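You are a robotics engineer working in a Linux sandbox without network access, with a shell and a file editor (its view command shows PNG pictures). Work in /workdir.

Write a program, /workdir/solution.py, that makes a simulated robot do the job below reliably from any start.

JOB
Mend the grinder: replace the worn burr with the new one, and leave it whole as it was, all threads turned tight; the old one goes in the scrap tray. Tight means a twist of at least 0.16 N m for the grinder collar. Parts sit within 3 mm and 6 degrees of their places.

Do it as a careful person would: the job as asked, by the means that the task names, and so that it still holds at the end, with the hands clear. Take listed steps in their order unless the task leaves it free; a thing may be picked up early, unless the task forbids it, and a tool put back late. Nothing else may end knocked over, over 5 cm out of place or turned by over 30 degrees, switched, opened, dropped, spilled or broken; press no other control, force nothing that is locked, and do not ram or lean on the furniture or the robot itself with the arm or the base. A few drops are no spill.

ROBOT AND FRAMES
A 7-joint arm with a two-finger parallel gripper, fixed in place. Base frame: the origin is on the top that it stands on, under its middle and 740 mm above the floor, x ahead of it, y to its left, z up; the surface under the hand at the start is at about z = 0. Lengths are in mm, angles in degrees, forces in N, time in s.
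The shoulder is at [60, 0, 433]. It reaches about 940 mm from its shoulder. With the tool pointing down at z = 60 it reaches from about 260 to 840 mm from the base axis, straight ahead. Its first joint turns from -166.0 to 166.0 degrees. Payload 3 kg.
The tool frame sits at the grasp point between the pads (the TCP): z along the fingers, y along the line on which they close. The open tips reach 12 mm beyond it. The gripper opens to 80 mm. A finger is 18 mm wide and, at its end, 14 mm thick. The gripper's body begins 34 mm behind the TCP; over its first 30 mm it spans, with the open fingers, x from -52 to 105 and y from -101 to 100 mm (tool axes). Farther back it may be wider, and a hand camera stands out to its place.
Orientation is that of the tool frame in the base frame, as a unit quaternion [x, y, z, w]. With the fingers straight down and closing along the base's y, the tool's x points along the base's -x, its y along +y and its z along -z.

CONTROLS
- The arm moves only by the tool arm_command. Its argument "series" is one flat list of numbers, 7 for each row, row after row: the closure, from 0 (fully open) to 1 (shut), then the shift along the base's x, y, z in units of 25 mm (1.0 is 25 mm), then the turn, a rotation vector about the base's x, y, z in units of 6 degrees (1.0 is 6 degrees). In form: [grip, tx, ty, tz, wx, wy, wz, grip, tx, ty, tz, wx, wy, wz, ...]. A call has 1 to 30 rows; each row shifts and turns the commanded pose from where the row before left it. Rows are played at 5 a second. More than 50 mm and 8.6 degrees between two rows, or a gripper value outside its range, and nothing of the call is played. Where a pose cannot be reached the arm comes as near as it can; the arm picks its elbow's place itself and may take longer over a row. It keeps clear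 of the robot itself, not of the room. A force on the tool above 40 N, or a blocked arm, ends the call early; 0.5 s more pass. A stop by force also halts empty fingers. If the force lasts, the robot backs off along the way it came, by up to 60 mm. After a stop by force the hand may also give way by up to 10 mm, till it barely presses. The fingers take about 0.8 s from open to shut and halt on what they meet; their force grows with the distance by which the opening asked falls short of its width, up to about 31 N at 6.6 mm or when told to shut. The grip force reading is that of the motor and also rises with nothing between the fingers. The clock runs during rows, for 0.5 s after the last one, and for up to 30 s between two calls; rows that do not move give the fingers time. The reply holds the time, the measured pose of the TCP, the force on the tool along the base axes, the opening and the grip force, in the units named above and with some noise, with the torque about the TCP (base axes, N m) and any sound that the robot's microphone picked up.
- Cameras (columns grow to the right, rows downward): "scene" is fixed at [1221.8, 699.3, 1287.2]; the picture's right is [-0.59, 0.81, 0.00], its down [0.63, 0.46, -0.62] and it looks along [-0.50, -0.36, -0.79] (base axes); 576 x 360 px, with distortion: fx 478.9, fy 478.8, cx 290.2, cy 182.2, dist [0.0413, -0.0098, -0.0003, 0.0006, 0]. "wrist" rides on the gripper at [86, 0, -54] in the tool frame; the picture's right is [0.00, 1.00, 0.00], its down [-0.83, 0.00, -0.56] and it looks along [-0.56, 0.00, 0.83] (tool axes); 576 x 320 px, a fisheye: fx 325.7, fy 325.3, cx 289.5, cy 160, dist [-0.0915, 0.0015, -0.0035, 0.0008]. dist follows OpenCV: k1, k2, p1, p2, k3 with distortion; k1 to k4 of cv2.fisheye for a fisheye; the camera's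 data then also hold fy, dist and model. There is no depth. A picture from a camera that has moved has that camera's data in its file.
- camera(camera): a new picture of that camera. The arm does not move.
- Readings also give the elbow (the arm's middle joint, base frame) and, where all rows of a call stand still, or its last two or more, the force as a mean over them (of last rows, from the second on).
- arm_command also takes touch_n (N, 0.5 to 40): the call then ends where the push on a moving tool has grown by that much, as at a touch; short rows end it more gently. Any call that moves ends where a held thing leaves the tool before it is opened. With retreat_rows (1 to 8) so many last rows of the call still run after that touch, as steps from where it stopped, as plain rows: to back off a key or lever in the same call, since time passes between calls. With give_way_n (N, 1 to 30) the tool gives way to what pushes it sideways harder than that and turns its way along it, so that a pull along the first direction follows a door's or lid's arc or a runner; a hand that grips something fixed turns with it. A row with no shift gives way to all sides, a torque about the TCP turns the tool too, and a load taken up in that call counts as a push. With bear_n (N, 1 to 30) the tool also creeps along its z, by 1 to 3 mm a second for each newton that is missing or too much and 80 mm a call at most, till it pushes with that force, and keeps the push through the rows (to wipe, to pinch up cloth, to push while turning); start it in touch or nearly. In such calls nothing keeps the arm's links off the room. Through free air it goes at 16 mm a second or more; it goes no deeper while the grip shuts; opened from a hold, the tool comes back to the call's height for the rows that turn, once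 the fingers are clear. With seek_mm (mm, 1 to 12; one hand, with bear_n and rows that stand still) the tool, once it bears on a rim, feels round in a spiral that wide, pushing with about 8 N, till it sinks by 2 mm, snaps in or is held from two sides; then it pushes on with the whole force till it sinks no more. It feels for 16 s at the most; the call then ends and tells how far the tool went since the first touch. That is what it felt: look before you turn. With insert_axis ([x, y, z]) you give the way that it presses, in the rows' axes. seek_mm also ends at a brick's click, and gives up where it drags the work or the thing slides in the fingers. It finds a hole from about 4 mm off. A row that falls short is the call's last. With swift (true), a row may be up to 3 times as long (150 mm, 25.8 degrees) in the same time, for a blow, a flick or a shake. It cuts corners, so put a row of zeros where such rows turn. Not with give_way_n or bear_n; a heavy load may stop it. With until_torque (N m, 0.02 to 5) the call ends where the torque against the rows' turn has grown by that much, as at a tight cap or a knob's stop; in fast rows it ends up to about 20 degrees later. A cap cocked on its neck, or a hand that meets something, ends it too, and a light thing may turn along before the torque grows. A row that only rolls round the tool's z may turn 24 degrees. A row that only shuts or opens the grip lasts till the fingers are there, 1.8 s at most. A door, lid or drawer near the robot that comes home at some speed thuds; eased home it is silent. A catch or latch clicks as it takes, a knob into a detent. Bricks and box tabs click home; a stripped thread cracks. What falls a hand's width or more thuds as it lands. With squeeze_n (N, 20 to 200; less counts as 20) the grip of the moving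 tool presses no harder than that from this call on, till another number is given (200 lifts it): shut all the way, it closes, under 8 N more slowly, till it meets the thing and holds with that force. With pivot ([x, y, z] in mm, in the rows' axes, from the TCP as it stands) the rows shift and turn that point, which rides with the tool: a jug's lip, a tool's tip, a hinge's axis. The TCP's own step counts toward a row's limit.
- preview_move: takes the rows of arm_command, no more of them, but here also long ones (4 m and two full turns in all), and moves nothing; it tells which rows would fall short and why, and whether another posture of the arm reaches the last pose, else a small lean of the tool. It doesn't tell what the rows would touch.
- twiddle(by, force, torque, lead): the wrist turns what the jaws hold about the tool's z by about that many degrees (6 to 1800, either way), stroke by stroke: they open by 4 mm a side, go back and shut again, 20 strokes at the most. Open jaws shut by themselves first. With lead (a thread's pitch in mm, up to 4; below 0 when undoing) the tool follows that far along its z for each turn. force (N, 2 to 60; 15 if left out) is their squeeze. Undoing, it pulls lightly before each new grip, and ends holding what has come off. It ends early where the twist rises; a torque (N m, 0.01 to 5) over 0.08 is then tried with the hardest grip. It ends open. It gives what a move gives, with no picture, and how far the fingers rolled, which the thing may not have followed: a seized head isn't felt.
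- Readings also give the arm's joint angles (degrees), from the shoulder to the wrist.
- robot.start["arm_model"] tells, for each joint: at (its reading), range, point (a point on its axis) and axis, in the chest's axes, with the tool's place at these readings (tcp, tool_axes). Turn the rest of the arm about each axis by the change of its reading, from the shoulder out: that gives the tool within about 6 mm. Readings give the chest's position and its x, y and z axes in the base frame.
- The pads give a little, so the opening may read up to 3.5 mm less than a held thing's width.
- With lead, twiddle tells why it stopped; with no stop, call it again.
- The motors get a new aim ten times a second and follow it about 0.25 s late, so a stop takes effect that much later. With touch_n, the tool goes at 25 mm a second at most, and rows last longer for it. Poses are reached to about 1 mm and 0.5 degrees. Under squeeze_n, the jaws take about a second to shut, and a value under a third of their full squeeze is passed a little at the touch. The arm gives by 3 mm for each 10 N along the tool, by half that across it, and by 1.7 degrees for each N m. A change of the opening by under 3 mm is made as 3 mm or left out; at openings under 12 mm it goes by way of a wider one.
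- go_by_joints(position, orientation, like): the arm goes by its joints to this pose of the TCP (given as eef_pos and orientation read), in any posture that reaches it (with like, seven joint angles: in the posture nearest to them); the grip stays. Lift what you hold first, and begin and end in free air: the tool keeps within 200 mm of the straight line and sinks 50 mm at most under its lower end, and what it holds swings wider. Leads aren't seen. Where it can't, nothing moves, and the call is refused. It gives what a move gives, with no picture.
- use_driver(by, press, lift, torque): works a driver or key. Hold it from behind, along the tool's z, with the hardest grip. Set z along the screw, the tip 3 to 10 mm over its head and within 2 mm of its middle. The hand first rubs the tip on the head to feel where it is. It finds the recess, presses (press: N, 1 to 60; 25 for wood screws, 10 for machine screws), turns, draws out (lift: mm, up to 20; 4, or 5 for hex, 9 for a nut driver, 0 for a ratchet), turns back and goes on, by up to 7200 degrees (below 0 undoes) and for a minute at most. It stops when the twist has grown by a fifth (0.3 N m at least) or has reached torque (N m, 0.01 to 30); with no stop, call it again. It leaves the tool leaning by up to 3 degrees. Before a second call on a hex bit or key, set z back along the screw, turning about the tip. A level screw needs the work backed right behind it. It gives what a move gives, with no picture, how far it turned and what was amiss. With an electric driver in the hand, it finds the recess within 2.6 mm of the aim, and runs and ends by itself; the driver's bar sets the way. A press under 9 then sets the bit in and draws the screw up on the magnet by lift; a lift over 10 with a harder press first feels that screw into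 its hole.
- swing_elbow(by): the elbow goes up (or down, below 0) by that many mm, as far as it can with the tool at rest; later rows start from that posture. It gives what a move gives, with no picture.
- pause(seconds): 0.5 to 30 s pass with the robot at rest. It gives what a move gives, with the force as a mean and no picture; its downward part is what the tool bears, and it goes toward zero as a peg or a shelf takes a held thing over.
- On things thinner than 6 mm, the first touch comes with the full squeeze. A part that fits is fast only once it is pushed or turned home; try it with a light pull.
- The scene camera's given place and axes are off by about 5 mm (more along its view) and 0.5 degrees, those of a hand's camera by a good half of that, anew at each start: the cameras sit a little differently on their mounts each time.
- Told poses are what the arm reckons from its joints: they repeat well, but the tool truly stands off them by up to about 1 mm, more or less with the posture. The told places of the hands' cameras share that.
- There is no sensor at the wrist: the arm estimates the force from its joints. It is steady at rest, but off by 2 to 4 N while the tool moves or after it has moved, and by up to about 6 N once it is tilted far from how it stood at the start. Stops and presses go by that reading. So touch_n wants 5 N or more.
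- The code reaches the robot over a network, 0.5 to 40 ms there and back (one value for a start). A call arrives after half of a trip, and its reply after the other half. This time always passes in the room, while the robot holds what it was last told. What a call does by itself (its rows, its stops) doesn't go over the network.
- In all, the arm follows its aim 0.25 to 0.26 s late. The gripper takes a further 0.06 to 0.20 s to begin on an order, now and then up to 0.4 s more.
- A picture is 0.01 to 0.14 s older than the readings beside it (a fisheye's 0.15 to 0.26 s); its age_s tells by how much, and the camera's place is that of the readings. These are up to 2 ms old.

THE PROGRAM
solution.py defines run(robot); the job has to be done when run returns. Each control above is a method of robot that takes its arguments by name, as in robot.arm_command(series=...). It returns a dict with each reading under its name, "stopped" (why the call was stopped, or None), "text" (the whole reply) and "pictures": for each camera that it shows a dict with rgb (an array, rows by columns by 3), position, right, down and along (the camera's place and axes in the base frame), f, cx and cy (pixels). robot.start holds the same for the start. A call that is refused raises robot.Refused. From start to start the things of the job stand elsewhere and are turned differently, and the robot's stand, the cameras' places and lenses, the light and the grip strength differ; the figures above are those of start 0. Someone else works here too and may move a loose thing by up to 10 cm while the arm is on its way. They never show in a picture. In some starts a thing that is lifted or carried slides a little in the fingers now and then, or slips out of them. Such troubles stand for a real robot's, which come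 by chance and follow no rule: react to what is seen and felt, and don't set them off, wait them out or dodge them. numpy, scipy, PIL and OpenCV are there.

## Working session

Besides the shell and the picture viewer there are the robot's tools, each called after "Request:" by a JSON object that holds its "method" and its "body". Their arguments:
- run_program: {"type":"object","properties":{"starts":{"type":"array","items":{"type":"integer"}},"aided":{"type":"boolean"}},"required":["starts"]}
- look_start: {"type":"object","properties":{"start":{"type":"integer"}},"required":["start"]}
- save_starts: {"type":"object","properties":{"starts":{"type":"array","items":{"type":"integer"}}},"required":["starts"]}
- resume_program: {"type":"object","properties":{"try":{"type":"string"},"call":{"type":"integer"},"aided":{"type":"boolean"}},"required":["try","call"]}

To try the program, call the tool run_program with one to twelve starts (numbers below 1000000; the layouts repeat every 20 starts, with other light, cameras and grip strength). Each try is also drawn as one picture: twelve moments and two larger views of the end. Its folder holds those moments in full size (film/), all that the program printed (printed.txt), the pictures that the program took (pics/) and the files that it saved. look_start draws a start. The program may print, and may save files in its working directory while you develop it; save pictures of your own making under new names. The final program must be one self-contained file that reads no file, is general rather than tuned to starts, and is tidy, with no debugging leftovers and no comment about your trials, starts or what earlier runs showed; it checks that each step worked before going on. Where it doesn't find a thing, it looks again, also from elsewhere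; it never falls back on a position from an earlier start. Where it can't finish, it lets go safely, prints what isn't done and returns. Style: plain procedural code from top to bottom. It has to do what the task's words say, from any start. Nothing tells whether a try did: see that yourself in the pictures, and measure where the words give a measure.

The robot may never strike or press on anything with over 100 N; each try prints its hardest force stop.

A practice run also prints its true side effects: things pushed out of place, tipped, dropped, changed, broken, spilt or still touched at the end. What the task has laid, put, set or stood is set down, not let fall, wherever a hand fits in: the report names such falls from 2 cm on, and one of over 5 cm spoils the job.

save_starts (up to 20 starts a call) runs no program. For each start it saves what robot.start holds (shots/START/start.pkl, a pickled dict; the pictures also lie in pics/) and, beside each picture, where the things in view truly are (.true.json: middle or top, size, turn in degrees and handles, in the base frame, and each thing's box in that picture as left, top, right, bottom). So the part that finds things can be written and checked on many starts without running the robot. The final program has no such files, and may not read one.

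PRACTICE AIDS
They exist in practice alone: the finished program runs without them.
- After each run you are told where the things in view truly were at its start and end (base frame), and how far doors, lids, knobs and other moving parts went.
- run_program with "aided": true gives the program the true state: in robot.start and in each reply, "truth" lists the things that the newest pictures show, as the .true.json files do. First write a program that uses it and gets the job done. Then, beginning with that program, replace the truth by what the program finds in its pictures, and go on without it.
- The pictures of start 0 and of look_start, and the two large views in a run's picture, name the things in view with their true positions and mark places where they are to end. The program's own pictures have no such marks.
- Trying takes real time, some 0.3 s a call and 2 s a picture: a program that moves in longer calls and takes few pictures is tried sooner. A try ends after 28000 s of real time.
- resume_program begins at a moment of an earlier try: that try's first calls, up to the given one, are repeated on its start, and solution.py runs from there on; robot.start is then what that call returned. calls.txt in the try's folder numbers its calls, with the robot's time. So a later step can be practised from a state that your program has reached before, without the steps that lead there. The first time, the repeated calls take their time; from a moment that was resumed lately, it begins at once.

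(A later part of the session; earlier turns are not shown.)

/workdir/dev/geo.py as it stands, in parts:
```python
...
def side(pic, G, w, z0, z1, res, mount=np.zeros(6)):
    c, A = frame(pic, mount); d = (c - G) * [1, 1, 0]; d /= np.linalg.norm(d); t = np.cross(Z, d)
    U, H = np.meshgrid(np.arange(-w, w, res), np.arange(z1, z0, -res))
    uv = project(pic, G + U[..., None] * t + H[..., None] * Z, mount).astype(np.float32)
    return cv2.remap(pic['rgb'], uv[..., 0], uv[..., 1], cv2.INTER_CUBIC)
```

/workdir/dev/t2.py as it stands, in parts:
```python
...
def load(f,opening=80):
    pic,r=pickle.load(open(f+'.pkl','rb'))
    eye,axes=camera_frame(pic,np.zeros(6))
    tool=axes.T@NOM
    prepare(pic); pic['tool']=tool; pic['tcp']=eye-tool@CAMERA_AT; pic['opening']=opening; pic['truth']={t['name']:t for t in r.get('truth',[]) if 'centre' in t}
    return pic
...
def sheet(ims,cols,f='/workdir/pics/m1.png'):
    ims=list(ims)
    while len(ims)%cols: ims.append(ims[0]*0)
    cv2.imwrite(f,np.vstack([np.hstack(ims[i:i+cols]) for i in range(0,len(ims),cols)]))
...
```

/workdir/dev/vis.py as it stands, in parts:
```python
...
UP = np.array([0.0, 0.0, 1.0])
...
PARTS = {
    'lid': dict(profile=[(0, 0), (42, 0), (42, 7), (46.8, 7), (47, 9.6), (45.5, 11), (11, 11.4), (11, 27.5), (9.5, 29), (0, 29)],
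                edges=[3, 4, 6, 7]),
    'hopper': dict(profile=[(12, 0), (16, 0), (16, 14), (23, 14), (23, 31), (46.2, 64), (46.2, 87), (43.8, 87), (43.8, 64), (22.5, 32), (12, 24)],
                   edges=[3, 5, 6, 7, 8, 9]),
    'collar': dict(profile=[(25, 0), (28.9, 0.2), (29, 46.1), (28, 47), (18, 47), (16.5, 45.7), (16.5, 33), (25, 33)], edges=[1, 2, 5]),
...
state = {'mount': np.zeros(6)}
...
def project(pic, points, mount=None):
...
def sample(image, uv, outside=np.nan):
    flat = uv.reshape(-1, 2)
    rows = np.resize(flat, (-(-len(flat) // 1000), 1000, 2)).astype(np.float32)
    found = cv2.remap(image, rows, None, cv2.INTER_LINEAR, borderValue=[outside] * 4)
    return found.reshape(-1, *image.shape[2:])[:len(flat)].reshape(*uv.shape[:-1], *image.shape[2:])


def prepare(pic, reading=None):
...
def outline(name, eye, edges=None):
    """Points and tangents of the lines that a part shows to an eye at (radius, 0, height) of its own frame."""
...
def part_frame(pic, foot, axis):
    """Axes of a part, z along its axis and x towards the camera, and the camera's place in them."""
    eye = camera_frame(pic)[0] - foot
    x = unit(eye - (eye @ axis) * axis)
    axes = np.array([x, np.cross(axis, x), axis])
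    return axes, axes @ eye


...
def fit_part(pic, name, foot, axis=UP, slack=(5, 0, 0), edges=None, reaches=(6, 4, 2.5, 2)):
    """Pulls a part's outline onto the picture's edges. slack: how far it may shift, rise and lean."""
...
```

View /workdir/pics/m1.png

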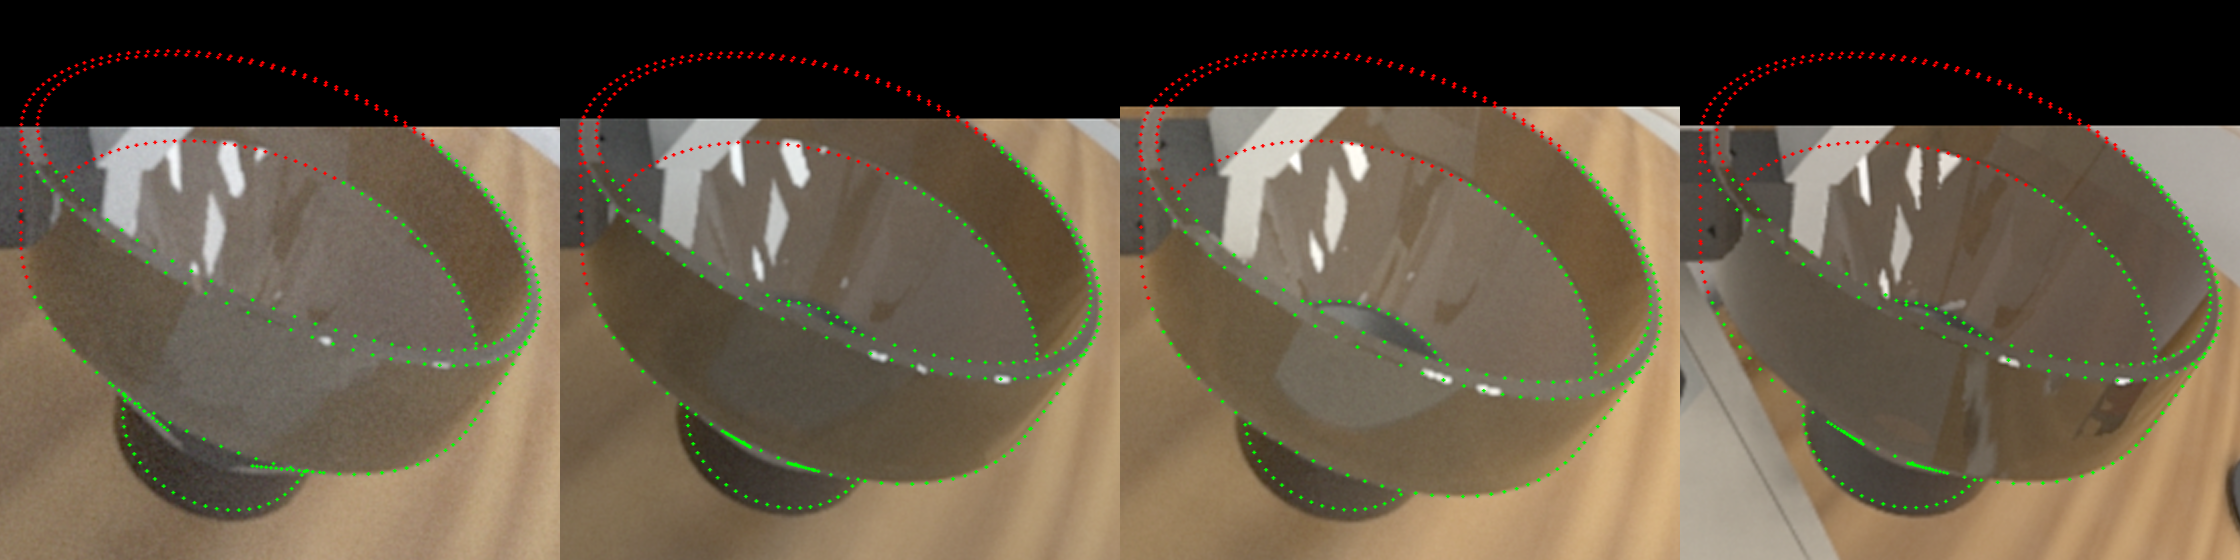

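```bash
cd /workdir/dev; sed -i 's/(23, 14), (23, 31), (46.2, 64)/(25, 14), (25, 32), (46.2, 64)/' vis.py; cat >> vis.py <<'EOF'


def plane_grid(centre, half, z, step=1.0):
    span = np.arange(-half, half + step / 2, step)
    x, y = np.meshgrid(centre[0] + span, centre[1] + span)
    return np.stack([x, y, z + 0 * x], -1)


def ring_scores(pic, name, foot, half, step):
    """How well an upright part's circles fit the picture at each place of a square round foot."""
    axes, eye = part_frame(pic, foot, UP)
    local, _, tags = outline(name, eye)
    size = int(50 / step)
    total = 0
    for i in PARTS[name]['edges']:
        grid = plane_grid(foot, half + size * step, foot[2] + PARTS[name]['profile'][i][1], step)
        view = cv2.GaussianBlur(sample(pic['light'], project(pic, grid)), (0, 0), 1.0)
        dy, dx = np.gradient(np.log(view + 0.01), axis=(0, 1))
        slope = np.nan_to_num(((dx + 1j * dy) ** 2).mean(2))
        slope /= np.abs(slope) + 0.004
        kernel = np.zeros((2 * size + 1, 2 * size + 1), complex)
        x, y, _ = (local[tags == i] @ axes).T
        np.add.at(kernel, (np.round(y / step).astype(int) + size, np.round(x / step).astype(int) + size), np.exp(2j * np.arctan2(y, x)))
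        total = total + sum(cv2.filter2D(np.float32(side(slope)), -1, np.float32(side(kernel))) for side in (np.real, np.imag))
    return total[size:-size, size:-size] / (tags < 100).sum()


def search_part(pic, name, foot, half, step=1.0):
    """The best fits of an upright part within half of foot, the best one first."""
    scores = ring_scores(pic, name, foot, half, step)
    peaks = (scores == ndimage.maximum_filter(scores, int(12 / step))) & (scores > 0.1)
    places = plane_grid(foot, half, foot[2], step)[peaks][np.argsort(-scores[peaks])][:4]
    return [(scores[peaks][np.argsort(-scores[peaks])][i], fit_part(pic, name, place, reaches=(4, 2.5, 2))) for i, place in enumerate(places)]


def chroma(light):
    logs = np.log(light + 0.002)
    return np.stack([logs[..., 0] - logs[..., 1], logs[..., 1] - logs[..., 2], logs[..., 1]], -1)
EOF
cat > t7.py <<'EOF'
from t2 import *
import time
mounts,data=pickle.load(open('fits.pkl','rb'))
FACE={'lid':(30,11),'hopper':(17,28),'collar':(23,47),'ring':(17,16),'burr':(18,24),'seat':(23.2,14)}
for (s,n),(p,f,o,r) in sorted(data.items(),key=lambda kv:kv[0][1]):
    if o<80: continue
    state['mount']=mounts[s]; pic=load(f'/workdir/runs/016_start{s}/{n}',o); t=time.time()
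    res=search_part(pic,p,f+[30,-40,0],120); t=time.time()-t
    c=chroma(pic['light']).reshape(-1,3); wood=np.median(c[(c[:,0]>0.5)&(c[:,0]<1.3)&(c[:,1]>0.6)&(c[:,1]<2)],0)
    a=np.linspace(0,6.28,40); out=''
    for sc,r in res[:2]:
        P=r['foot']+np.stack([FACE[p][0]*np.cos(a),FACE[p][0]*np.sin(a),FACE[p][1]+0*a],1)
        col=np.nanmedian(chroma(sample(pic['light'],project(pic,P))),0)
        out+=f" | {(r['foot']-f)[:2].round(1)} s{sc:.2f} m{r['match']:.2f} c{(col-wood).round(2)}"
    print(s,f'{n:15s}','t%.2f'%t,wood.round(2),out)
EOF
python3 t7.py
```

```text
8 c1              t0.19 [ 0.64  0.89 -2.36]  | [-0.1 -0.1] s0.78 m0.82 c[-0.73 -1.04 -1.67] | [-90.2  45.5] s0.23 m0.34 c[-0.61 -0.85 -0.72]
28 c1              t0.18 [ 0.64  1.01 -2.42]  | [-0.1 -0.1] s0.80 m0.82 c[-0.72 -1.07 -1.75] | [-90.3  46.8] s0.23 m0.30 c[-0.64 -0.92 -0.83]
38 c1              t0.18 [ 0.83  1.19 -2.72]  | [-0.2  0.1] s0.74 m0.81 c[-0.73 -1.08 -1.97] | [-80.2 -44.4] s0.17 m0.24 c[-0.02 -0.05 -0.52]
48 c1              t0.18 [ 0.74  1.16 -2.16]  | [0.1 0.1] s0.84 m0.85 c[-0.72 -1.05 -1.68] | [-73.7 -52.8] s0.20 m0.29 c[-0.02 -0.05 -0.12]
28 collar_g_left   t0.15 [ 0.65  1.02 -2.37]  | [ 0.2 -0.4] s0.58 m0.67 c[-0.73 -1.07 -2.03] | [ 64.8 -37.9] s0.34 m0.30 c[-0.13  1.77  0.84]
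48 collar_g_left   t0.14 [ 0.74  1.17 -2.  ]  | [0.3 0.5] s0.63 m0.68 c[-0.72 -1.07 -1.9 ] | [ 66.1 -35.3] s0.32 m0.32 c[-0.11  1.8   0.78]
8 collar_g_look   t0.14 [ 0.63  0.89 -2.28]  | [ 0.3 -0.1] s0.57 m0.64 c[-0.73 -1.03 -1.6 ] | [-13.7  -0.8] s0.32 m0.34 c[-0.63 -0.97 -2.04]
28 collar_g_look   t0.15 [ 0.64  1.02 -2.33]  | [-0.1 -0.1] s0.57 m0.68 c[-0.72 -1.07 -1.96] | [72.  38.2] s0.32 m0.31 c[-0.06 -0.22 -0.8 ]
38 collar_g_look   t0.14 [ 0.82  1.19 -2.37]  | [0.1 0.3] s0.58 m0.77 c[-0.72 -1.08 -2.1 ] | [72.6 41.3] s0.34 m0.27 c[-0.05 -0.2  -0.74]
48 collar_g_look   t0.14 [ 0.74  1.17 -2.1 ]  | [0. 0.] s0.57 m0.69 c[-0.73 -1.05 -1.88] | [72.  40.8] s0.32 m0.29 c[-0.04 -0.17 -0.68]
28 collar_g_tight  t0.13 [ 0.64  1.01 -2.14]  | [0. 0.] s0.58 m0.68 c[-0.73 -1.07 -2.  ] | [73.  38.7] s0.33 m0.33 c[-0.07 -0.27 -0.83]
48 collar_g_tight  t0.15 [ 0.74  1.17 -2.04]  | [-0.2  0.3] s0.60 m0.66 c[-0.72 -1.06 -1.95] | [ 82.9 -34.2] s0.34 m0.37 c[-0.03  1.63  0.44]
8 collar_t_left   t0.14 [ 0.63  0.86 -2.6 ]  | [1.4 1.3] s0.87 m0.83 c[-0.71 -0.98 -1.58] | [-11.7  -4.8] s0.31 m0.34 c[-0.46 -0.84 -1.89]
28 collar_t_left   t0.14 [ 0.64  0.99 -2.79]  | [1.6 0.7] s0.84 m0.81 c[-0.72 -1.03 -1.78] | [-10.6  -4. ] s0.31 m0.25 c[-0.55 -0.9  -1.86]
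38 collar_t_left   t0.14 [ 0.82  1.15 -2.82]  | [0.7 1.1] s0.81 m0.79 c[-0.72 -1.06 -1.8 ] | [-11.7  -5.3] s0.33 m0.22 c[-0.6  -1.   -1.94]
48 collar_t_left   t0.13 [ 0.73  1.13 -2.28]  | [-1.8 -1.1] s0.84 m0.81 c[-0.71 -1.03 -1.71] | [  72.  -136.3] s0.24 m0.30 c[-0.69 -1.   -1.05]
8 hopper_g_look   t0.26 [ 0.63  0.89 -2.19]  | [0.9 0.1] s0.65 m0.78 c[-0.71 -1.02 -2.34] | [ 13.  -12.9] s0.19 m0.33 c[-0.43 -0.67 -1.32]
28 hopper_g_look   t0.25 [ 0.64  1.01 -2.16]  | [0.5 0.1] s0.71 m0.77 c[-0.71 -1.05 -2.42] | [-16.8   4.9] s0.19 m0.26 c[-0.43 -0.63 -1.85]
38 hopper_g_look   t0.26 [ 0.82  1.18 -2.51]  | [0.3 0.2] s0.71 m0.83 c[-0.73 -1.07 -2.49] | [23.6  2.1] s0.18 m0.25 c[-0.38 -0.71 -0.82]
48 hopper_g_look   t0.23 [ 0.74  1.17 -2.25]  | [0.7 0.2] s0.73 m0.80 c[-0.73 -1.06 -2.42] | [-14.2   6.1] s0.21 m0.27 c[-0.46 -0.77 -1.89]
8 hopper_t_left   t0.25 [ 0.62  0.84 -2.62]  | [ 9.4 11.2] s0.65 m0.70 c[-0.66 -0.91 -1.91] | [35.2 25.1] s0.16 m0.33 c[-0.37 -0.57 -0.75]
28 hopper_t_left   t0.26 [ 0.63  0.96 -2.55]  | [150.1   6.1] s0.15 m0.20 c[0.03 0.05 0.31] | [23.8 70. ] s0.13 m0.26 c[-0.61 -0.94 -1.54]
38 hopper_t_left   t0.25 [ 0.83  1.16 -2.84]  | [ 103.2 -156. ] s0.18 m0.29 c[-0.16 -0.35 -1.74] | [-55.7  65.4] s0.18 m0.33 c[-0.62 -0.83 -0.5 ]
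48 hopper_t_left   t0.26 [ 0.73  1.12 -2.69]  | [ 9.8 10.7] s0.69 m0.70 c[-0.68 -0.99 -2.47] | [-5.1  8.1] s0.17 m0.22 c[-0.3  -0.58 -1.5 ]
8 lid_g_look      t0.16 [ 0.64  0.9  -2.33]  | [-0. -0.] s0.79 m0.83 c[-0.73 -1.04 -1.55] | [ 101.9 -129.8] s0.21 m0.31 c[-0.69 -0.98  1.42]
28 lid_g_look      t0.16 [ 0.65  1.02 -2.38]  | [-0.3  0. ] s0.78 m0.84 c[-0.73 -1.07 -1.78] | [ 127.7 -115. ] s0.21 m0.32 c[-0.69 -1.    1.22]
38 lid_g_look      t0.16 [ 0.82  1.19 -2.19]  | [-0.1 -0. ] s0.79 m0.88 c[-0.71 -1.07 -1.88] | [-18.9 -12. ] s0.20 m0.22 c[-0.7  -1.05 -1.51]
48 lid_g_look      t0.16 [ 0.74  1.17 -1.94]  | [-0. -0.] s0.79 m0.87 c[-0.72 -1.05 -1.74] | [ 119.3 -117.9] s0.20 m0.28 c[-0.72 -1.01  1.03]
8 lid_t_left      t0.17 [ 0.64  0.87 -2.59]  | [1.  0.1] s0.80 m0.78 c[-0.72 -1.01 -1.62] | [ 104.1 -153.3] s0.18 m0.29 c[-0.08  0.03  0.87]
28 lid_t_left      t0.17 [ 0.64  0.99 -2.6 ]  | [0.8 0.7] s0.81 m0.81 c[-0.72 -1.04 -1.88] | [ 101.2 -153.6] s0.21 m0.26 c[-0.07  0.06  0.95]
38 lid_t_left      t0.18 [ 0.82  1.16 -2.61]  | [ 4.1 -0.5] s0.80 m0.83 c[-0.72 -1.07 -2.03] | [ 102.5 -151.3] s0.21 m0.23 c[-0.07  0.07  0.95]
48 lid_t_left      t0.16 [ 0.74  1.15 -2.35]  | [-1.4  0.9] s0.82 m0.86 c[-0.74 -1.03 -1.82] | [ 100.6 -154.3] s0.21 m0.26 c[-0.07  0.06  0.85]
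28 new_g_left      t0.12 [ 0.64  1.02 -2.22]  | [ 0.1 -0.1] s0.90 m0.77 c[-0.69 -0.94 -0.11] | [ 84.8 -43.7] s0.36 m0.28 c[-0.07  1.55  0.52]
38 new_g_left      t0.13 [ 0.82  1.18 -2.56]  | [-0.6 -0.4] s0.89 m0.75 c[-0.69 -0.95  0.23] | [ 84.4 -44.6] s0.32 m0.31 c[-0.1   1.33  0.71]
48 new_g_left      t0.13 [ 0.74  1.17 -1.97]  | [0.3 0. ] s0.91 m0.78 c[-0.7  -0.95  0.17] | [ 87.4 -34.4] s0.34 m0.29 c[-0.09  1.75  0.53]
8 new_t_look      t0.13 [ 0.62  0.85 -2.44]  | [ 0.7 -0.1] s0.88 m0.73 c[-0.63 -0.85  0.83] | [120.5 -49.6] s0.25 m0.40 c[-0.61 -1.   -1.63]
28 new_t_look      t0.12 [ 0.64  0.98 -2.55]  | [0.1 0.8] s0.81 m0.81 c[-0.63 -0.9   0.19] | [ 90.9 -44.1] s0.30 m0.36 c[-0.68 -1.04 -1.54]
38 new_t_look      t0.13 [ 0.8   1.13 -2.38]  | [-58.8  60.4] s0.84 m0.73 c[-0.66 -0.89  0.5 ] | [ 89.1 -71.3] s0.30 m0.13 c[-0.63 -0.95 -0.63]
48 new_t_look      t0.14 [ 0.74  1.12 -2.26]  | [-0.8 -0.6] s0.85 m0.77 c[-0.66 -0.88  0.48] | [ 90.3 -45.3] s0.24 m0.41 c[-0.66 -1.   -1.48]
28 ring_g_left     t0.12 [ 0.64  1.02 -2.31]  | [ 0.2 -1. ] s0.92 m0.89 c[-0.66 -0.84  1.25] | [89.5 38. ] s0.56 m0.56 c[-0.72 -1.06 -1.72]
48 ring_g_left     t0.14 [ 0.74  1.17 -1.94]  | [0.5 0. ] s0.93 m0.88 c[-0.66 -0.84  1.2 ] | [91.3 40.3] s0.58 m0.58 c[-0.71 -1.06 -1.62]
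8 ring_g_look     t0.14 [ 0.63  0.89 -2.17]  | [-1.8  0.6] s0.91 m0.91 c[-0.65 -0.8   1.39] | [-11.3  -0.4] s0.60 m0.37 c[-0.63 -0.78  1.19]
28 ring_g_look     t0.12 [ 0.64  1.01 -2.21]  | [ 0.1 -0.3] s0.92 m0.88 c[-0.66 -0.83  1.28] | [88.4 38.2] s0.56 m0.53 c[-0.71 -1.07 -1.66]
38 ring_g_look     t0.14 [ 0.82  1.19 -2.34]  | [-0.2  0.1] s0.92 m0.87 c[-0.67 -0.85  1.11] | [90.1 39.2] s0.58 m0.52 c[-0.7  -1.07 -1.75]
48 ring_g_look     t0.12 [ 0.74  1.17 -1.98]  | [-0.2  0. ] s0.93 m0.86 c[-0.66 -0.84  1.23] | [90.6 40.8] s0.59 m0.54 c[-0.7  -1.04 -1.62]
8 ring_t_left     t0.14 [ 0.62  0.85 -2.56]  | [-1.5 -0.8] s0.94 m0.92 c[-0.62 -0.75  1.35] | [113.9  60.7] s0.28 m0.42 c[-0.37 -0.66 -2.56]
28 ring_t_left     t0.12 [ 0.62  0.96 -2.71]  | [0.4 0.8] s0.95 m0.90 c[-0.62 -0.75  1.32] | [137. -66.] s0.29 m0.00 c[-0.58 -0.89 -1.36]
38 ring_t_left     t0.12 [ 0.79  1.12 -3.06]  | [0.5 0.2] s0.95 m0.91 c[-0.61 -0.75  1.4 ] | [135.  -63.8] s0.28 m0.02 c[-0.58 -0.91 -1.36]
48 ring_t_left     t0.12 [ 0.71  1.11 -2.26]  | [-1.2 -0.5] s0.95 m0.95 c[-0.62 -0.75  1.28] | [135. -70.] s0.29 m0.00 c[-0.57 -0.89 -1.41]
8 seat_g_look     t0.11 [ 0.64  0.9  -2.45]  | [-3.9  0.6] s0.93 m0.87 c[-0.68 -0.91  0.91] | [99.4 41.4] s0.66 m0.44 c[-0.54 -0.93 -1.31]
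28 seat_g_look     t0.11 [ 0.64  1.02 -2.4 ]  | [0.7 0.3] s0.91 m0.54 c[-0.69 -0.93  0.15] | [103.8  42.3] s0.68 m0.41 c[-0.57 -0.9  -1.49]
38 seat_g_look     t0.10 [ 0.82  1.18 -2.35]  | [-1.  -0.6] s0.94 m0.82 c[-0.7  -0.97  0.67] | [102.4  42.6] s0.68 m0.41 c[-0.54 -0.95 -1.57]
48 seat_g_look     t0.12 [ 0.74  1.16 -1.91]  | [-2.5 -2. ] s0.93 m0.46 c[-0.7  -0.95 -0.23] | [103.   44.7] s0.69 m0.42 c[-0.56 -0.93 -1.38]
8 worn_g_look     t0.14 [ 0.63  0.88 -2.17]  | [-2.8  0.2] s0.82 m0.75 c[ 0.2  -0.06 -1.98] | [-10.5  -2.1] s0.60 m0.42 c[-0.02 -0.46 -3.07]
28 worn_g_look     t0.14 [ 0.64  1.01 -2.25]  | [ 0.  -0.2] s0.81 m0.74 c[ 0.19 -0.08 -2.23] | [-7.1  0.7] s0.56 m0.39 c[ 0.04 -0.56 -3.24]
38 worn_g_look     t0.14 [ 0.82  1.18 -2.44]  | [0.1 0.1] s0.78 m0.77 c[ 0.19 -0.22 -2.4 ] | [  30.8 -144.7] s0.29 m0.28 c[-0.66 -0.93 -0.1 ]
48 worn_g_look     t0.13 [ 0.74  1.16 -2.01]  | [ 0.5 -0.2] s0.83 m0.78 c[ 0.19 -0.06 -2.18] | [  37.4 -144.3] s0.30 m0.33 c[-0.66 -0.9  -0.05]
8 worn_t_left     t0.14 [ 0.62  0.89 -2.33]  | [-2.  -0.1] s0.81 m0.86 c[ 0.25 -0.03 -2.11] | [ 134. -118.] s0.27 m0.00 c[-0.61 -0.9  -1.43]
28 worn_t_left     t0.14 [ 0.64  1.02 -2.21]  | [1.1 0.8] s0.79 m0.83 c[ 0.21 -0.1  -2.43] | [   7.4 -134.9] s0.28 m0.30 c[-0.64 -0.9   0.21]
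38 worn_t_left     t0.13 [ 0.82  1.18 -2.16]  | [ 1.2 -0.5] s0.79 m0.85 c[ 0.21 -0.16 -2.54] | [  28.4 -159. ] s0.28 m0.47 c[-0.66 -0.93  0.38]
48 worn_t_left     t0.14 [ 0.73  1.17 -1.94]  | [-0.5 -0.4] s0.81 m0.82 c[ 0.21 -0.07 -2.35] | [  31.2 -159.8] s0.28 m0.45 c[-0.66 -0.9   0.46]
```

```bash
cd /workdir/dev; cat >> vis.py <<'EOF'


def tints(pic):
    """Each pixel's red-green, green-blue and brightness, as logarithms relative to the bench's wood."""
    colours = chroma(cv2.GaussianBlur(pic['light'], (0, 0), 0.8))
    flat = colours[::2, ::2].reshape(-1, 3)
    woody = (flat[:, 0] > 0.35) & (flat[:, 0] < 1.2) & (flat[:, 1] > 0.5) & (flat[:, 1] < 1.8) & (flat[:, 2] > -4)
    return colours - np.float32(np.median(flat[woody], 0) if woody.any() else [0.7, 1.05, -2.3])


def is_wood(tint):
    return (np.abs(tint[..., 0]) < 0.3) & (np.abs(tint[..., 1]) < 0.55) & (tint[..., 2] > -1.8) & (tint[..., 0] + tint[..., 1] > -0.6)


def is_red(tint):
    return (tint[..., 0] > 0.6) & (tint[..., 1] < -0.3)


def is_yellow(tint):
    return (tint[..., 1] > 0.7) & (tint[..., 0] < 0.3) & (tint[..., 2] > -1.5)


def is_dark(tint):
    return (tint[..., 0] + tint[..., 1] < -1.1) & (tint[..., 2] < -0.7)


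def share(pic, mask, points):
    """The share of each set of points that falls on the mask."""
    return sample(np.float32(mask), project(pic, points), 0).mean(-1)


def circle(radius, z, count=16):
    a = np.arange(count) * 2 * np.pi / count
    return np.stack([radius * np.cos(a), radius * np.sin(a), z + 0 * a], 1)


def guess_grinder(pic):
    """Places where a red box under a dark collar and a round dark lid shows, the likeliest first."""
    tint = tints(pic)
    grid = plane_grid([60, 0], 800, 0, 10)
    red = share(pic, is_red(tint), grid[..., None, :] + np.vstack([circle(45, z, 12) for z in (40, 65, 90)]))
    lid = share(pic, is_dark(tint), grid[..., None, :] + np.vstack([circle(36, 235), circle(15, 235, 6), circle(15, 140, 6)]))
    rim = share(pic, is_dark(tint), grid[..., None, :] + circle(64, 235))
    score = np.minimum(red, 0.3) / 0.3 * lid ** 2 * (1 - 0.7 * rim)
    peaks = (score == ndimage.maximum_filter(score, 15)) & (score > 0.05)
    return grid[peaks][np.argsort(-score[peaks])], np.sort(score[peaks])[::-1]


def carve(pics, centre):
    """For each cell of the bench: the lowest height at which a camera sees bare wood behind it."""
    grid = plane_grid(centre, 600, 0, 10)
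    heights = np.full(grid.shape[:2], 300.0)
    for pic in pics:
        wood = cv2.erode(np.float32(is_wood(tints(pic))), np.ones((2, 2)))
        for z in (0, 15, 30, 50, 70, 90, 110, 130, 160, 190, 220, 260):
            heights[(sample(wood, project(pic, grid + z * UP), 0) > 0.9) & (heights > z)] = z
    return grid, heights
EOF
cat > t8.py <<'EOF'
from t2 import *
import json,glob,time
for s in range(20):
    st=pickle.load(open(f'../shots/{s}/start.pkl','rb')); pic=prepare(st['pictures']['scene']); T={}
    for f in glob.glob(f'../shots/{s}/pics/*.true.json'):
        for t in json.load(open(f))['things']:
            if 'centre' in t: T[t['name']]=t
    t=time.time(); P,sc=guess_grinder(pic)
    print(s,(P[0]-T['hopper lid']['centre'])[:2],sc[:3].round(2),'%.2f'%(time.time()-t))
ims=[]
for R,s,G in [('016_start48',8,(480,90)),('016_start8',8,(480,90)),('015_start15',15,(403,-276))]:
    pics=[load(f'../runs/{R}/s{i}') for i in range(4)]+[prepare(pickle.load(open(f'../shots/{s}/start.pkl','rb'))['pictures']['scene'])]
    t=time.time(); grid,H=carve(pics,G); print(time.time()-t)
    ims.append(cv2.resize(cv2.applyColorMap(np.uint8(H/300*255),cv2.COLORMAP_JET)[::-1],(576,640),interpolation=0))
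    for a in (pics[:2],pics[2:4]):
        v=[]
        for p in a:
            t=tints(p); im=p['rgb'][:,:,::-1].copy(); im[is_wood(t)]=(0,120,0); im[is_red(t)]=(255,0,255); im[is_yellow(t)]=(255,255,0); im[is_dark(t)]=(120,0,0); v.append(im[::-1,::-1])
        ims.append(np.vstack(v))
sheet(ims,3)
EOF
python3 t8.py
```

```text
0 [0. 0.] [0.9] 0.20
1 [-6.  7.] [0.79] 0.13
2 [-23.   6.] [0.73] 0.13
3 [-9. -5.] [0.65] 0.13
4 [ 4. 17.] [0.72 0.25 0.08] 0.12
5 [ -6. -13.] [0.68] 0.13
6 [19. -8.] [0.85 0.17] 0.12
7 [ 9. -8.] [0.98 0.07 0.07] 0.12
8 [  0. -10.] [0.78] 0.12
9 [ -5. -11.] [0.67] 0.12
10 [ 10. -20.] [0.93] 0.12
11 [10. 10.] [0.68] 0.11
12 [  0. -20.] [0.86 0.43] 0.13
13 [-11.  -8.] [0.79] 0.13
14 [ 0. 20.] [0.78] 0.14
15 [-13.   6.] [0.73] 0.13
16 [ 4. -3.] [0.91] 0.19
17 [-9. 15.] [1.] 0.15
18 [  0. -20.] [0.88] 0.14
19 [ 4. -3.] [0.79 0.19 0.12] 0.15
0.06663894653320312
0.05710434913635254
0.06544113159179688
```

View /workdir/pics/m1.png

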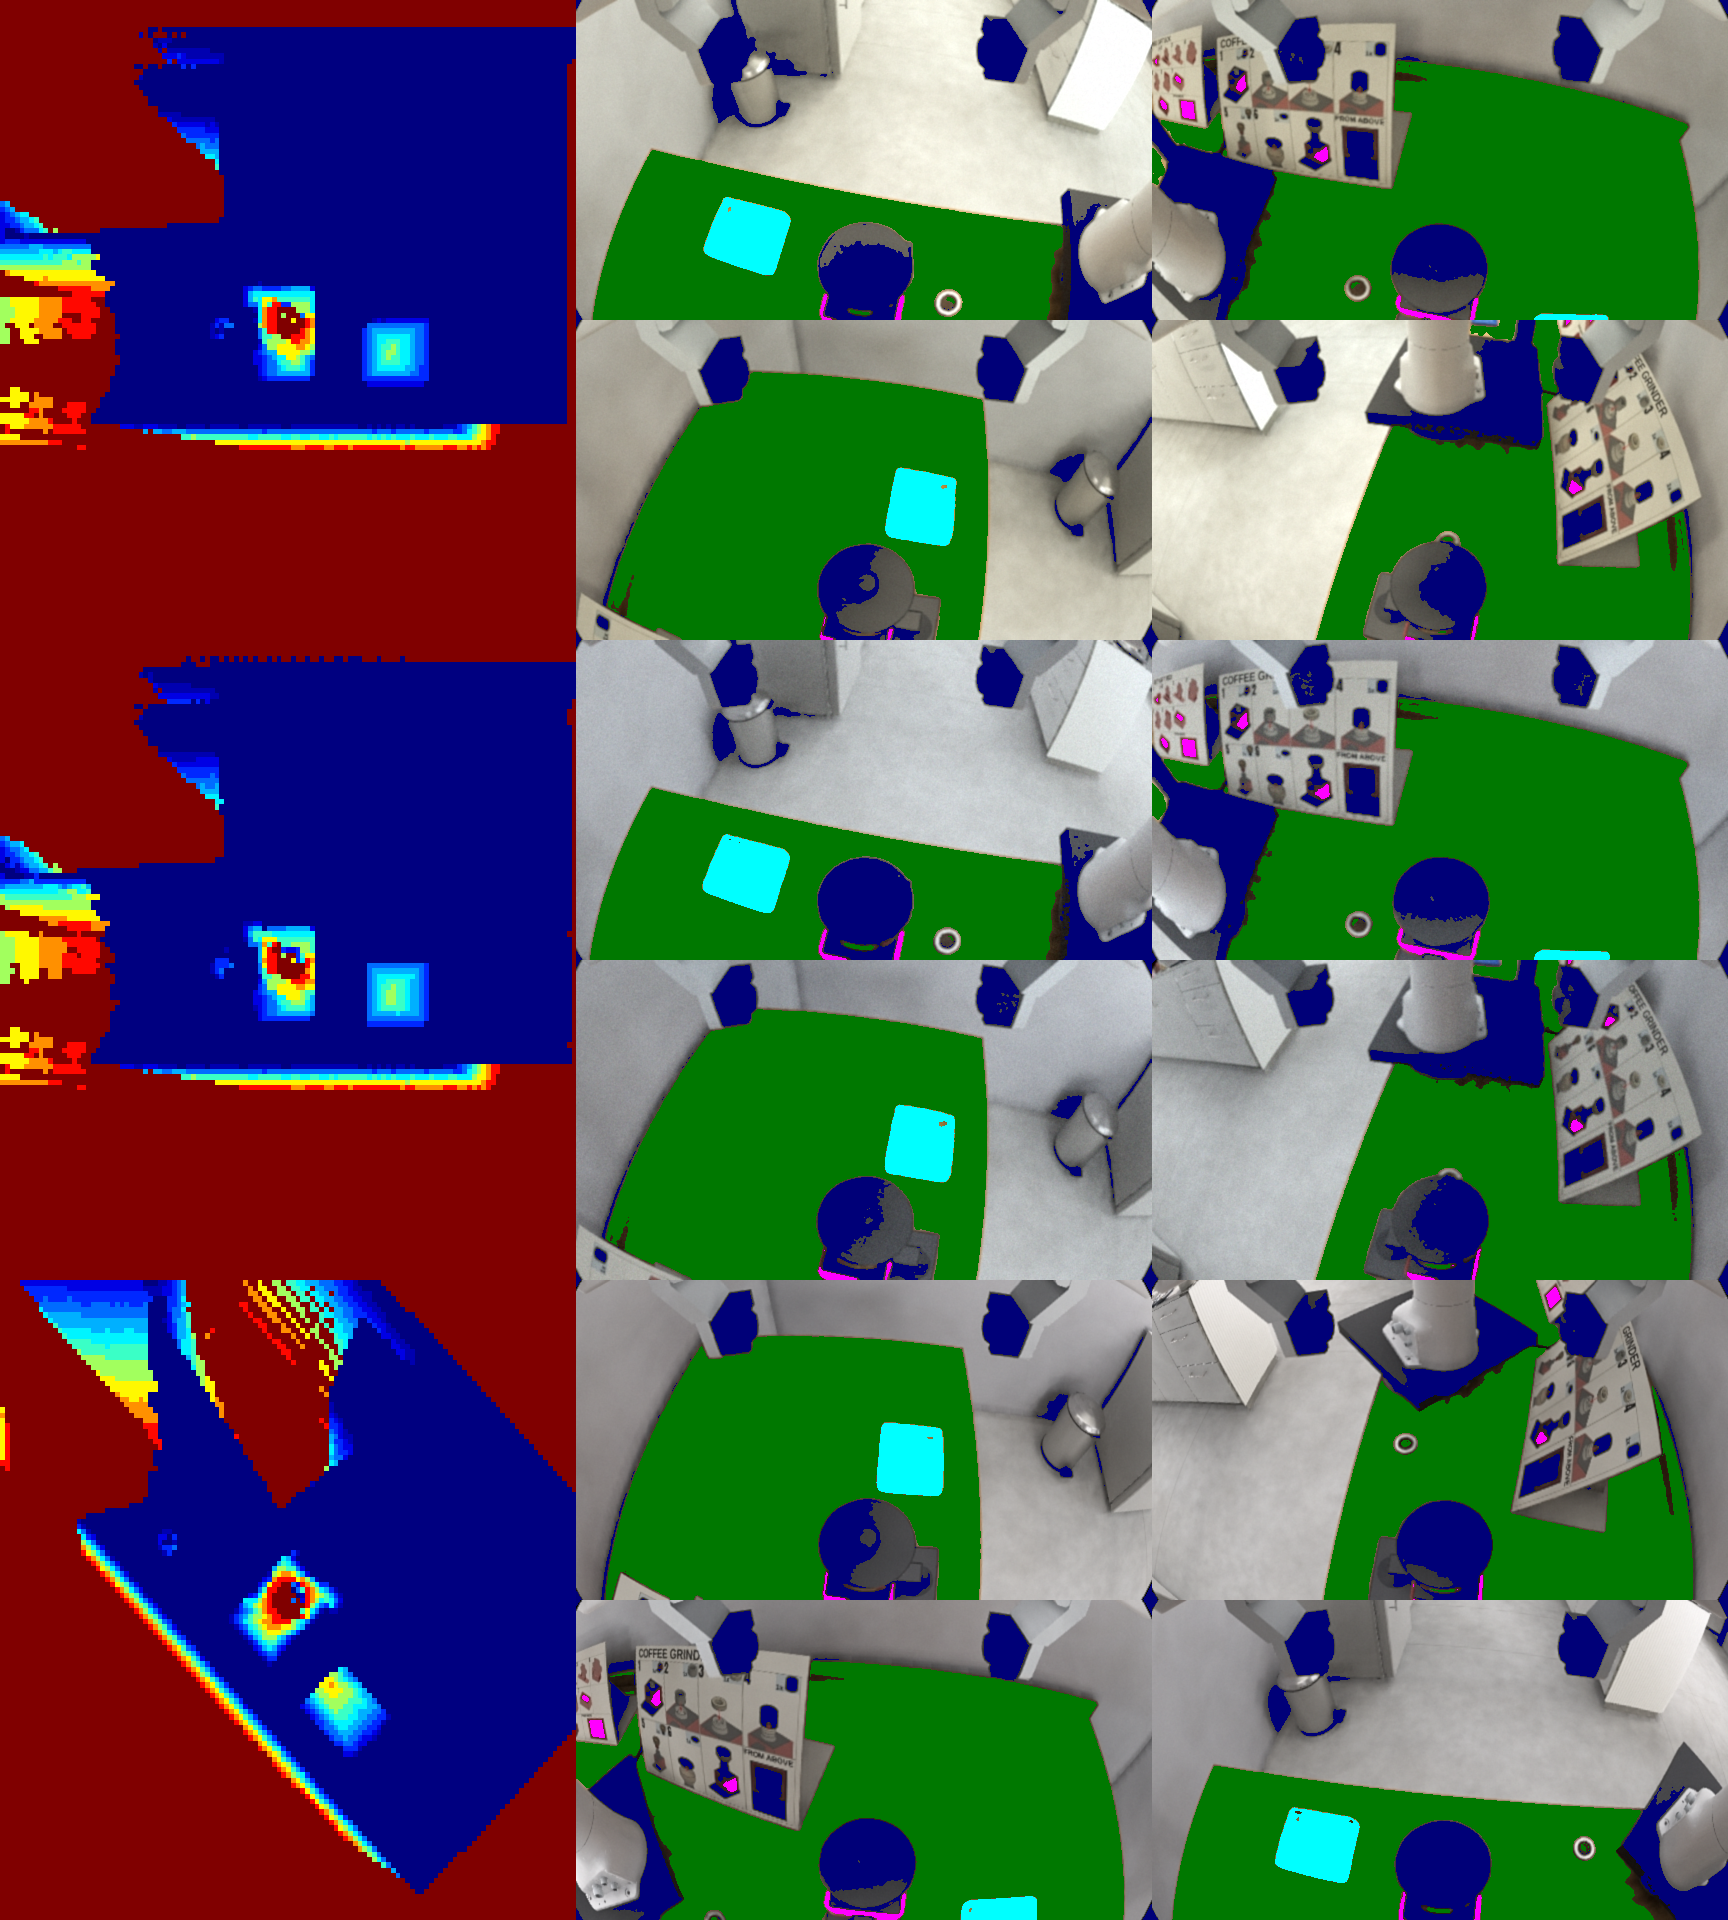

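```bash
cd /workdir; grep -n -A22 "def preview" dev/e11.py; head -c 2500 runs/015_start15/printed.txt; echo; grep -n -B1 -A3 -i "left the\|slip" runs/016_start38/printed.txt | head -30; head -20 runs/016_start38/calls.txt; grep -i -n "stop" runs/016_start38/calls.txt | head -20; ls runs/016_start38/pics | head
```

```text
1:def preview(robot, pts):
2-    a = S['aim']; rows = []
3-    for b in pts:
4-        b = np.array(b, float)
5-        k = int(abs(b[3]-a[3])//100)+1
6-        for i in range(k):
7-            u = a+(b-a)*i/k; v = a+(b-a)*(i+1)/k
8-            rows += [S['g'], *((v - u)[:3] / 25), *((tool_rot(v[3], v[4:]) * tool_rot(u[3], u[4:]).inv()).as_rotvec(degrees=True) / 6)]
9-        a = b
10-    return robot.preview_move(series=[float(x) for x in rows])
11-def run(robot):
12-    begin(robot, 0)
13-    T = {t['name']: np.array(t['centre']) for t in robot.start['truth'] if 'centre' in t}
14-    G = T['hopper lid'] * [1,1,0]; B = T['new burr'] * [1,1,0]
15-    az = azimuth(G)
16-    move(robot, G + 480*Z, az); brief('high'); print(S['r']['joint angles'])
17-    for k, y in enumerate([0, 90, 180, -90]):
18-        move(robot, G + 480*Z, az + y, hold=2); snap(robot, f's{k}'); print(S['r']['joint angles'])
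19-    for k, (y, h) in enumerate([(-90, 300), (-90, 400), (0, 400), (0, 300), (90, 300), (90, 400), (180, 400), (180, 300)]):
20-        move(robot, G + h*Z, az + y, hold=2); snap(robot, f'c{k}'); print((pos() - S['aim'][:3]).round(2))
21-    move(robot, G + 320*Z, az)
22-    for i in range(6):
23-        goal = G + (310 - 5*i) * Z + [i%2*3, 0, 0]
high t 1.7 p [403.3, -276.8, 479.9] yaw -39.0 tilt 0.34 F [-1.2, -0.6, 1.1] T [0.07, -0.23, 0.02] op 79.9 ff 0.1
[-7.4, -23.5, -28.1, 132.7, -11.3, 68.7, 9.7]
[-7.4, -23.5, -28.0, 132.8, -11.4, 68.6, 9.6]
[9.3, -28.6, -41.9, 132.3, -19.9, 70.9, -73.4]
[28.4, -40.5, -55.1, 131.0, -33.3, 77.5, -152.4]
[-22.8, -21.3, -14.3, 133.1, -5.6, 67.6, 94.5]
[ 0.3 -0.4  0.6]
[-0.2  0.   0.4]
[0.2 0.3 0.3]
[-0.1  0.2  0.4]
[-0.1 -0.2 -0.2]
[-0.1 -0.3  0. ]
[0.3 0.2 0.3]
[ 0.5  0.  -0.2]
[[0.3, -0.5, 0.4], [0.3, -0.5, 0.6], [-0.4, 0.2, 0.8], [-0.6, 0.1, -0.5], [1.0, 0.1, -0.5]]
[[0.5, 0.4, 0.7], [0.3, 0.3, 0.9], [-0.5, -0.3, -0.3], [0.3, 0.3, 0.8], [-0.2, -1.2, -0.5]]
[[0.7, 0.0, 1.1], [0.8, 0.0, 1.1], [-0.2, -0.6, -0.1], [-0.9, 0.3, -0.1], [0.7, -0.1, -0.1]]
[[0.5, -0.5, 1.2], [0.4, -0.5, 1.3], [-0.1, 0.3, -0.3], [-0.1, 0.4, -0.3], [0.7, -0.4, -0.5]]
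[[1.0, -0.1, 0.9], [1.1, 0.0, 1.0], [-0.8, 0.1, -0.2], [0.0, -0.2, 0.1], [-0.1, -0.3, 0.1]]
[[0.1, -0.4, 1.3], [-0.1, -0.4, 1.3], [0.0, -0.3, 0.1], [0.3, 0.5, -0.2], [0.7, 0.4, -0.7]]
-90 0.19 would fall short: row 2, 3, 4 (row 2: joint 2, 4 at its end (1 is at the shoulder); short by 65.0 mm and 26.0 degrees; no clear posture reaches the last pose from here)
-60 0.19 would fall short: row 1, 2, 3 (row 1: joint 4 at its end (1 is at the shoulder); short by 68.0 mm and 20.0 degrees; no clear posture reaches the last pose from here; it does with the tool turned by [15.0, 26.0, 0.0] degrees about the base axes)
-30 0.17 would fall short: row 1, 2, 3 (row 1: joint 2, 4 at its end (1 is at the shoulder); short by 65.0 mm and 12.0 degrees; no clear posture reaches the last pose from here; it does with the tool turned by [0.0, 15.0, 0.0] degrees about the base axes)
0 0.16 would fall short: row 1, 2, 3 (row 1: joint 2, 4 at its end (1 is at the shoulder); short by 65.0 mm and 5.0 degrees; no clear posture reaches the last pose from here; it does with the tool turned by [8.0, 29.0, 0.0] degrees about the base axes)
30 0.17 would fall short: row 1, 2, 3 (row 1: joint 2, 4 at its end (1 is at the shoulder); short by 65.0 mm and 2.0 degrees; no clear posture reaches the last pose from here; it does with the tool turned by [15.0, 26.0, 0.0] degrees about the base axes)
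60 0.16 would fall short: row 1, 2, 3 (row 1: joint 2, 4 at its end (1 is at the shoulder); short by 65.0 mm and 9.0 degrees; no clear posture reaches the last pose from here; it does with the tool turned by [-11.0, 11.0, 0.0] degrees about the base axes)
90 0.17 would f
1 1.3 s arm_command
2 3.6 s arm_command
3 6.9 s arm_command
4 6.9 s camera
5 10.3 s arm_command
6 10.3 s camera
7 13.7 s arm_command
8 13.7 s camera
9 17.1 s arm_command
10 17.1 s camera
11 18.9 s arm_command
12 18.9 s camera
13 22.3 s arm_command
14 22.3 s camera
15 27.9 s arm_command
16 27.9 s camera
17 31.3 s arm_command
18 31.3 s camera
19 32.1 s arm_command
20 32.8 s arm_command
000_scene.json
000_scene.png
000_wrist.json
000_wrist.png
005_wrist.json
005_wrist.png
007_wrist.json
007_wrist.png
010_wrist.json
010_wrist.png
```

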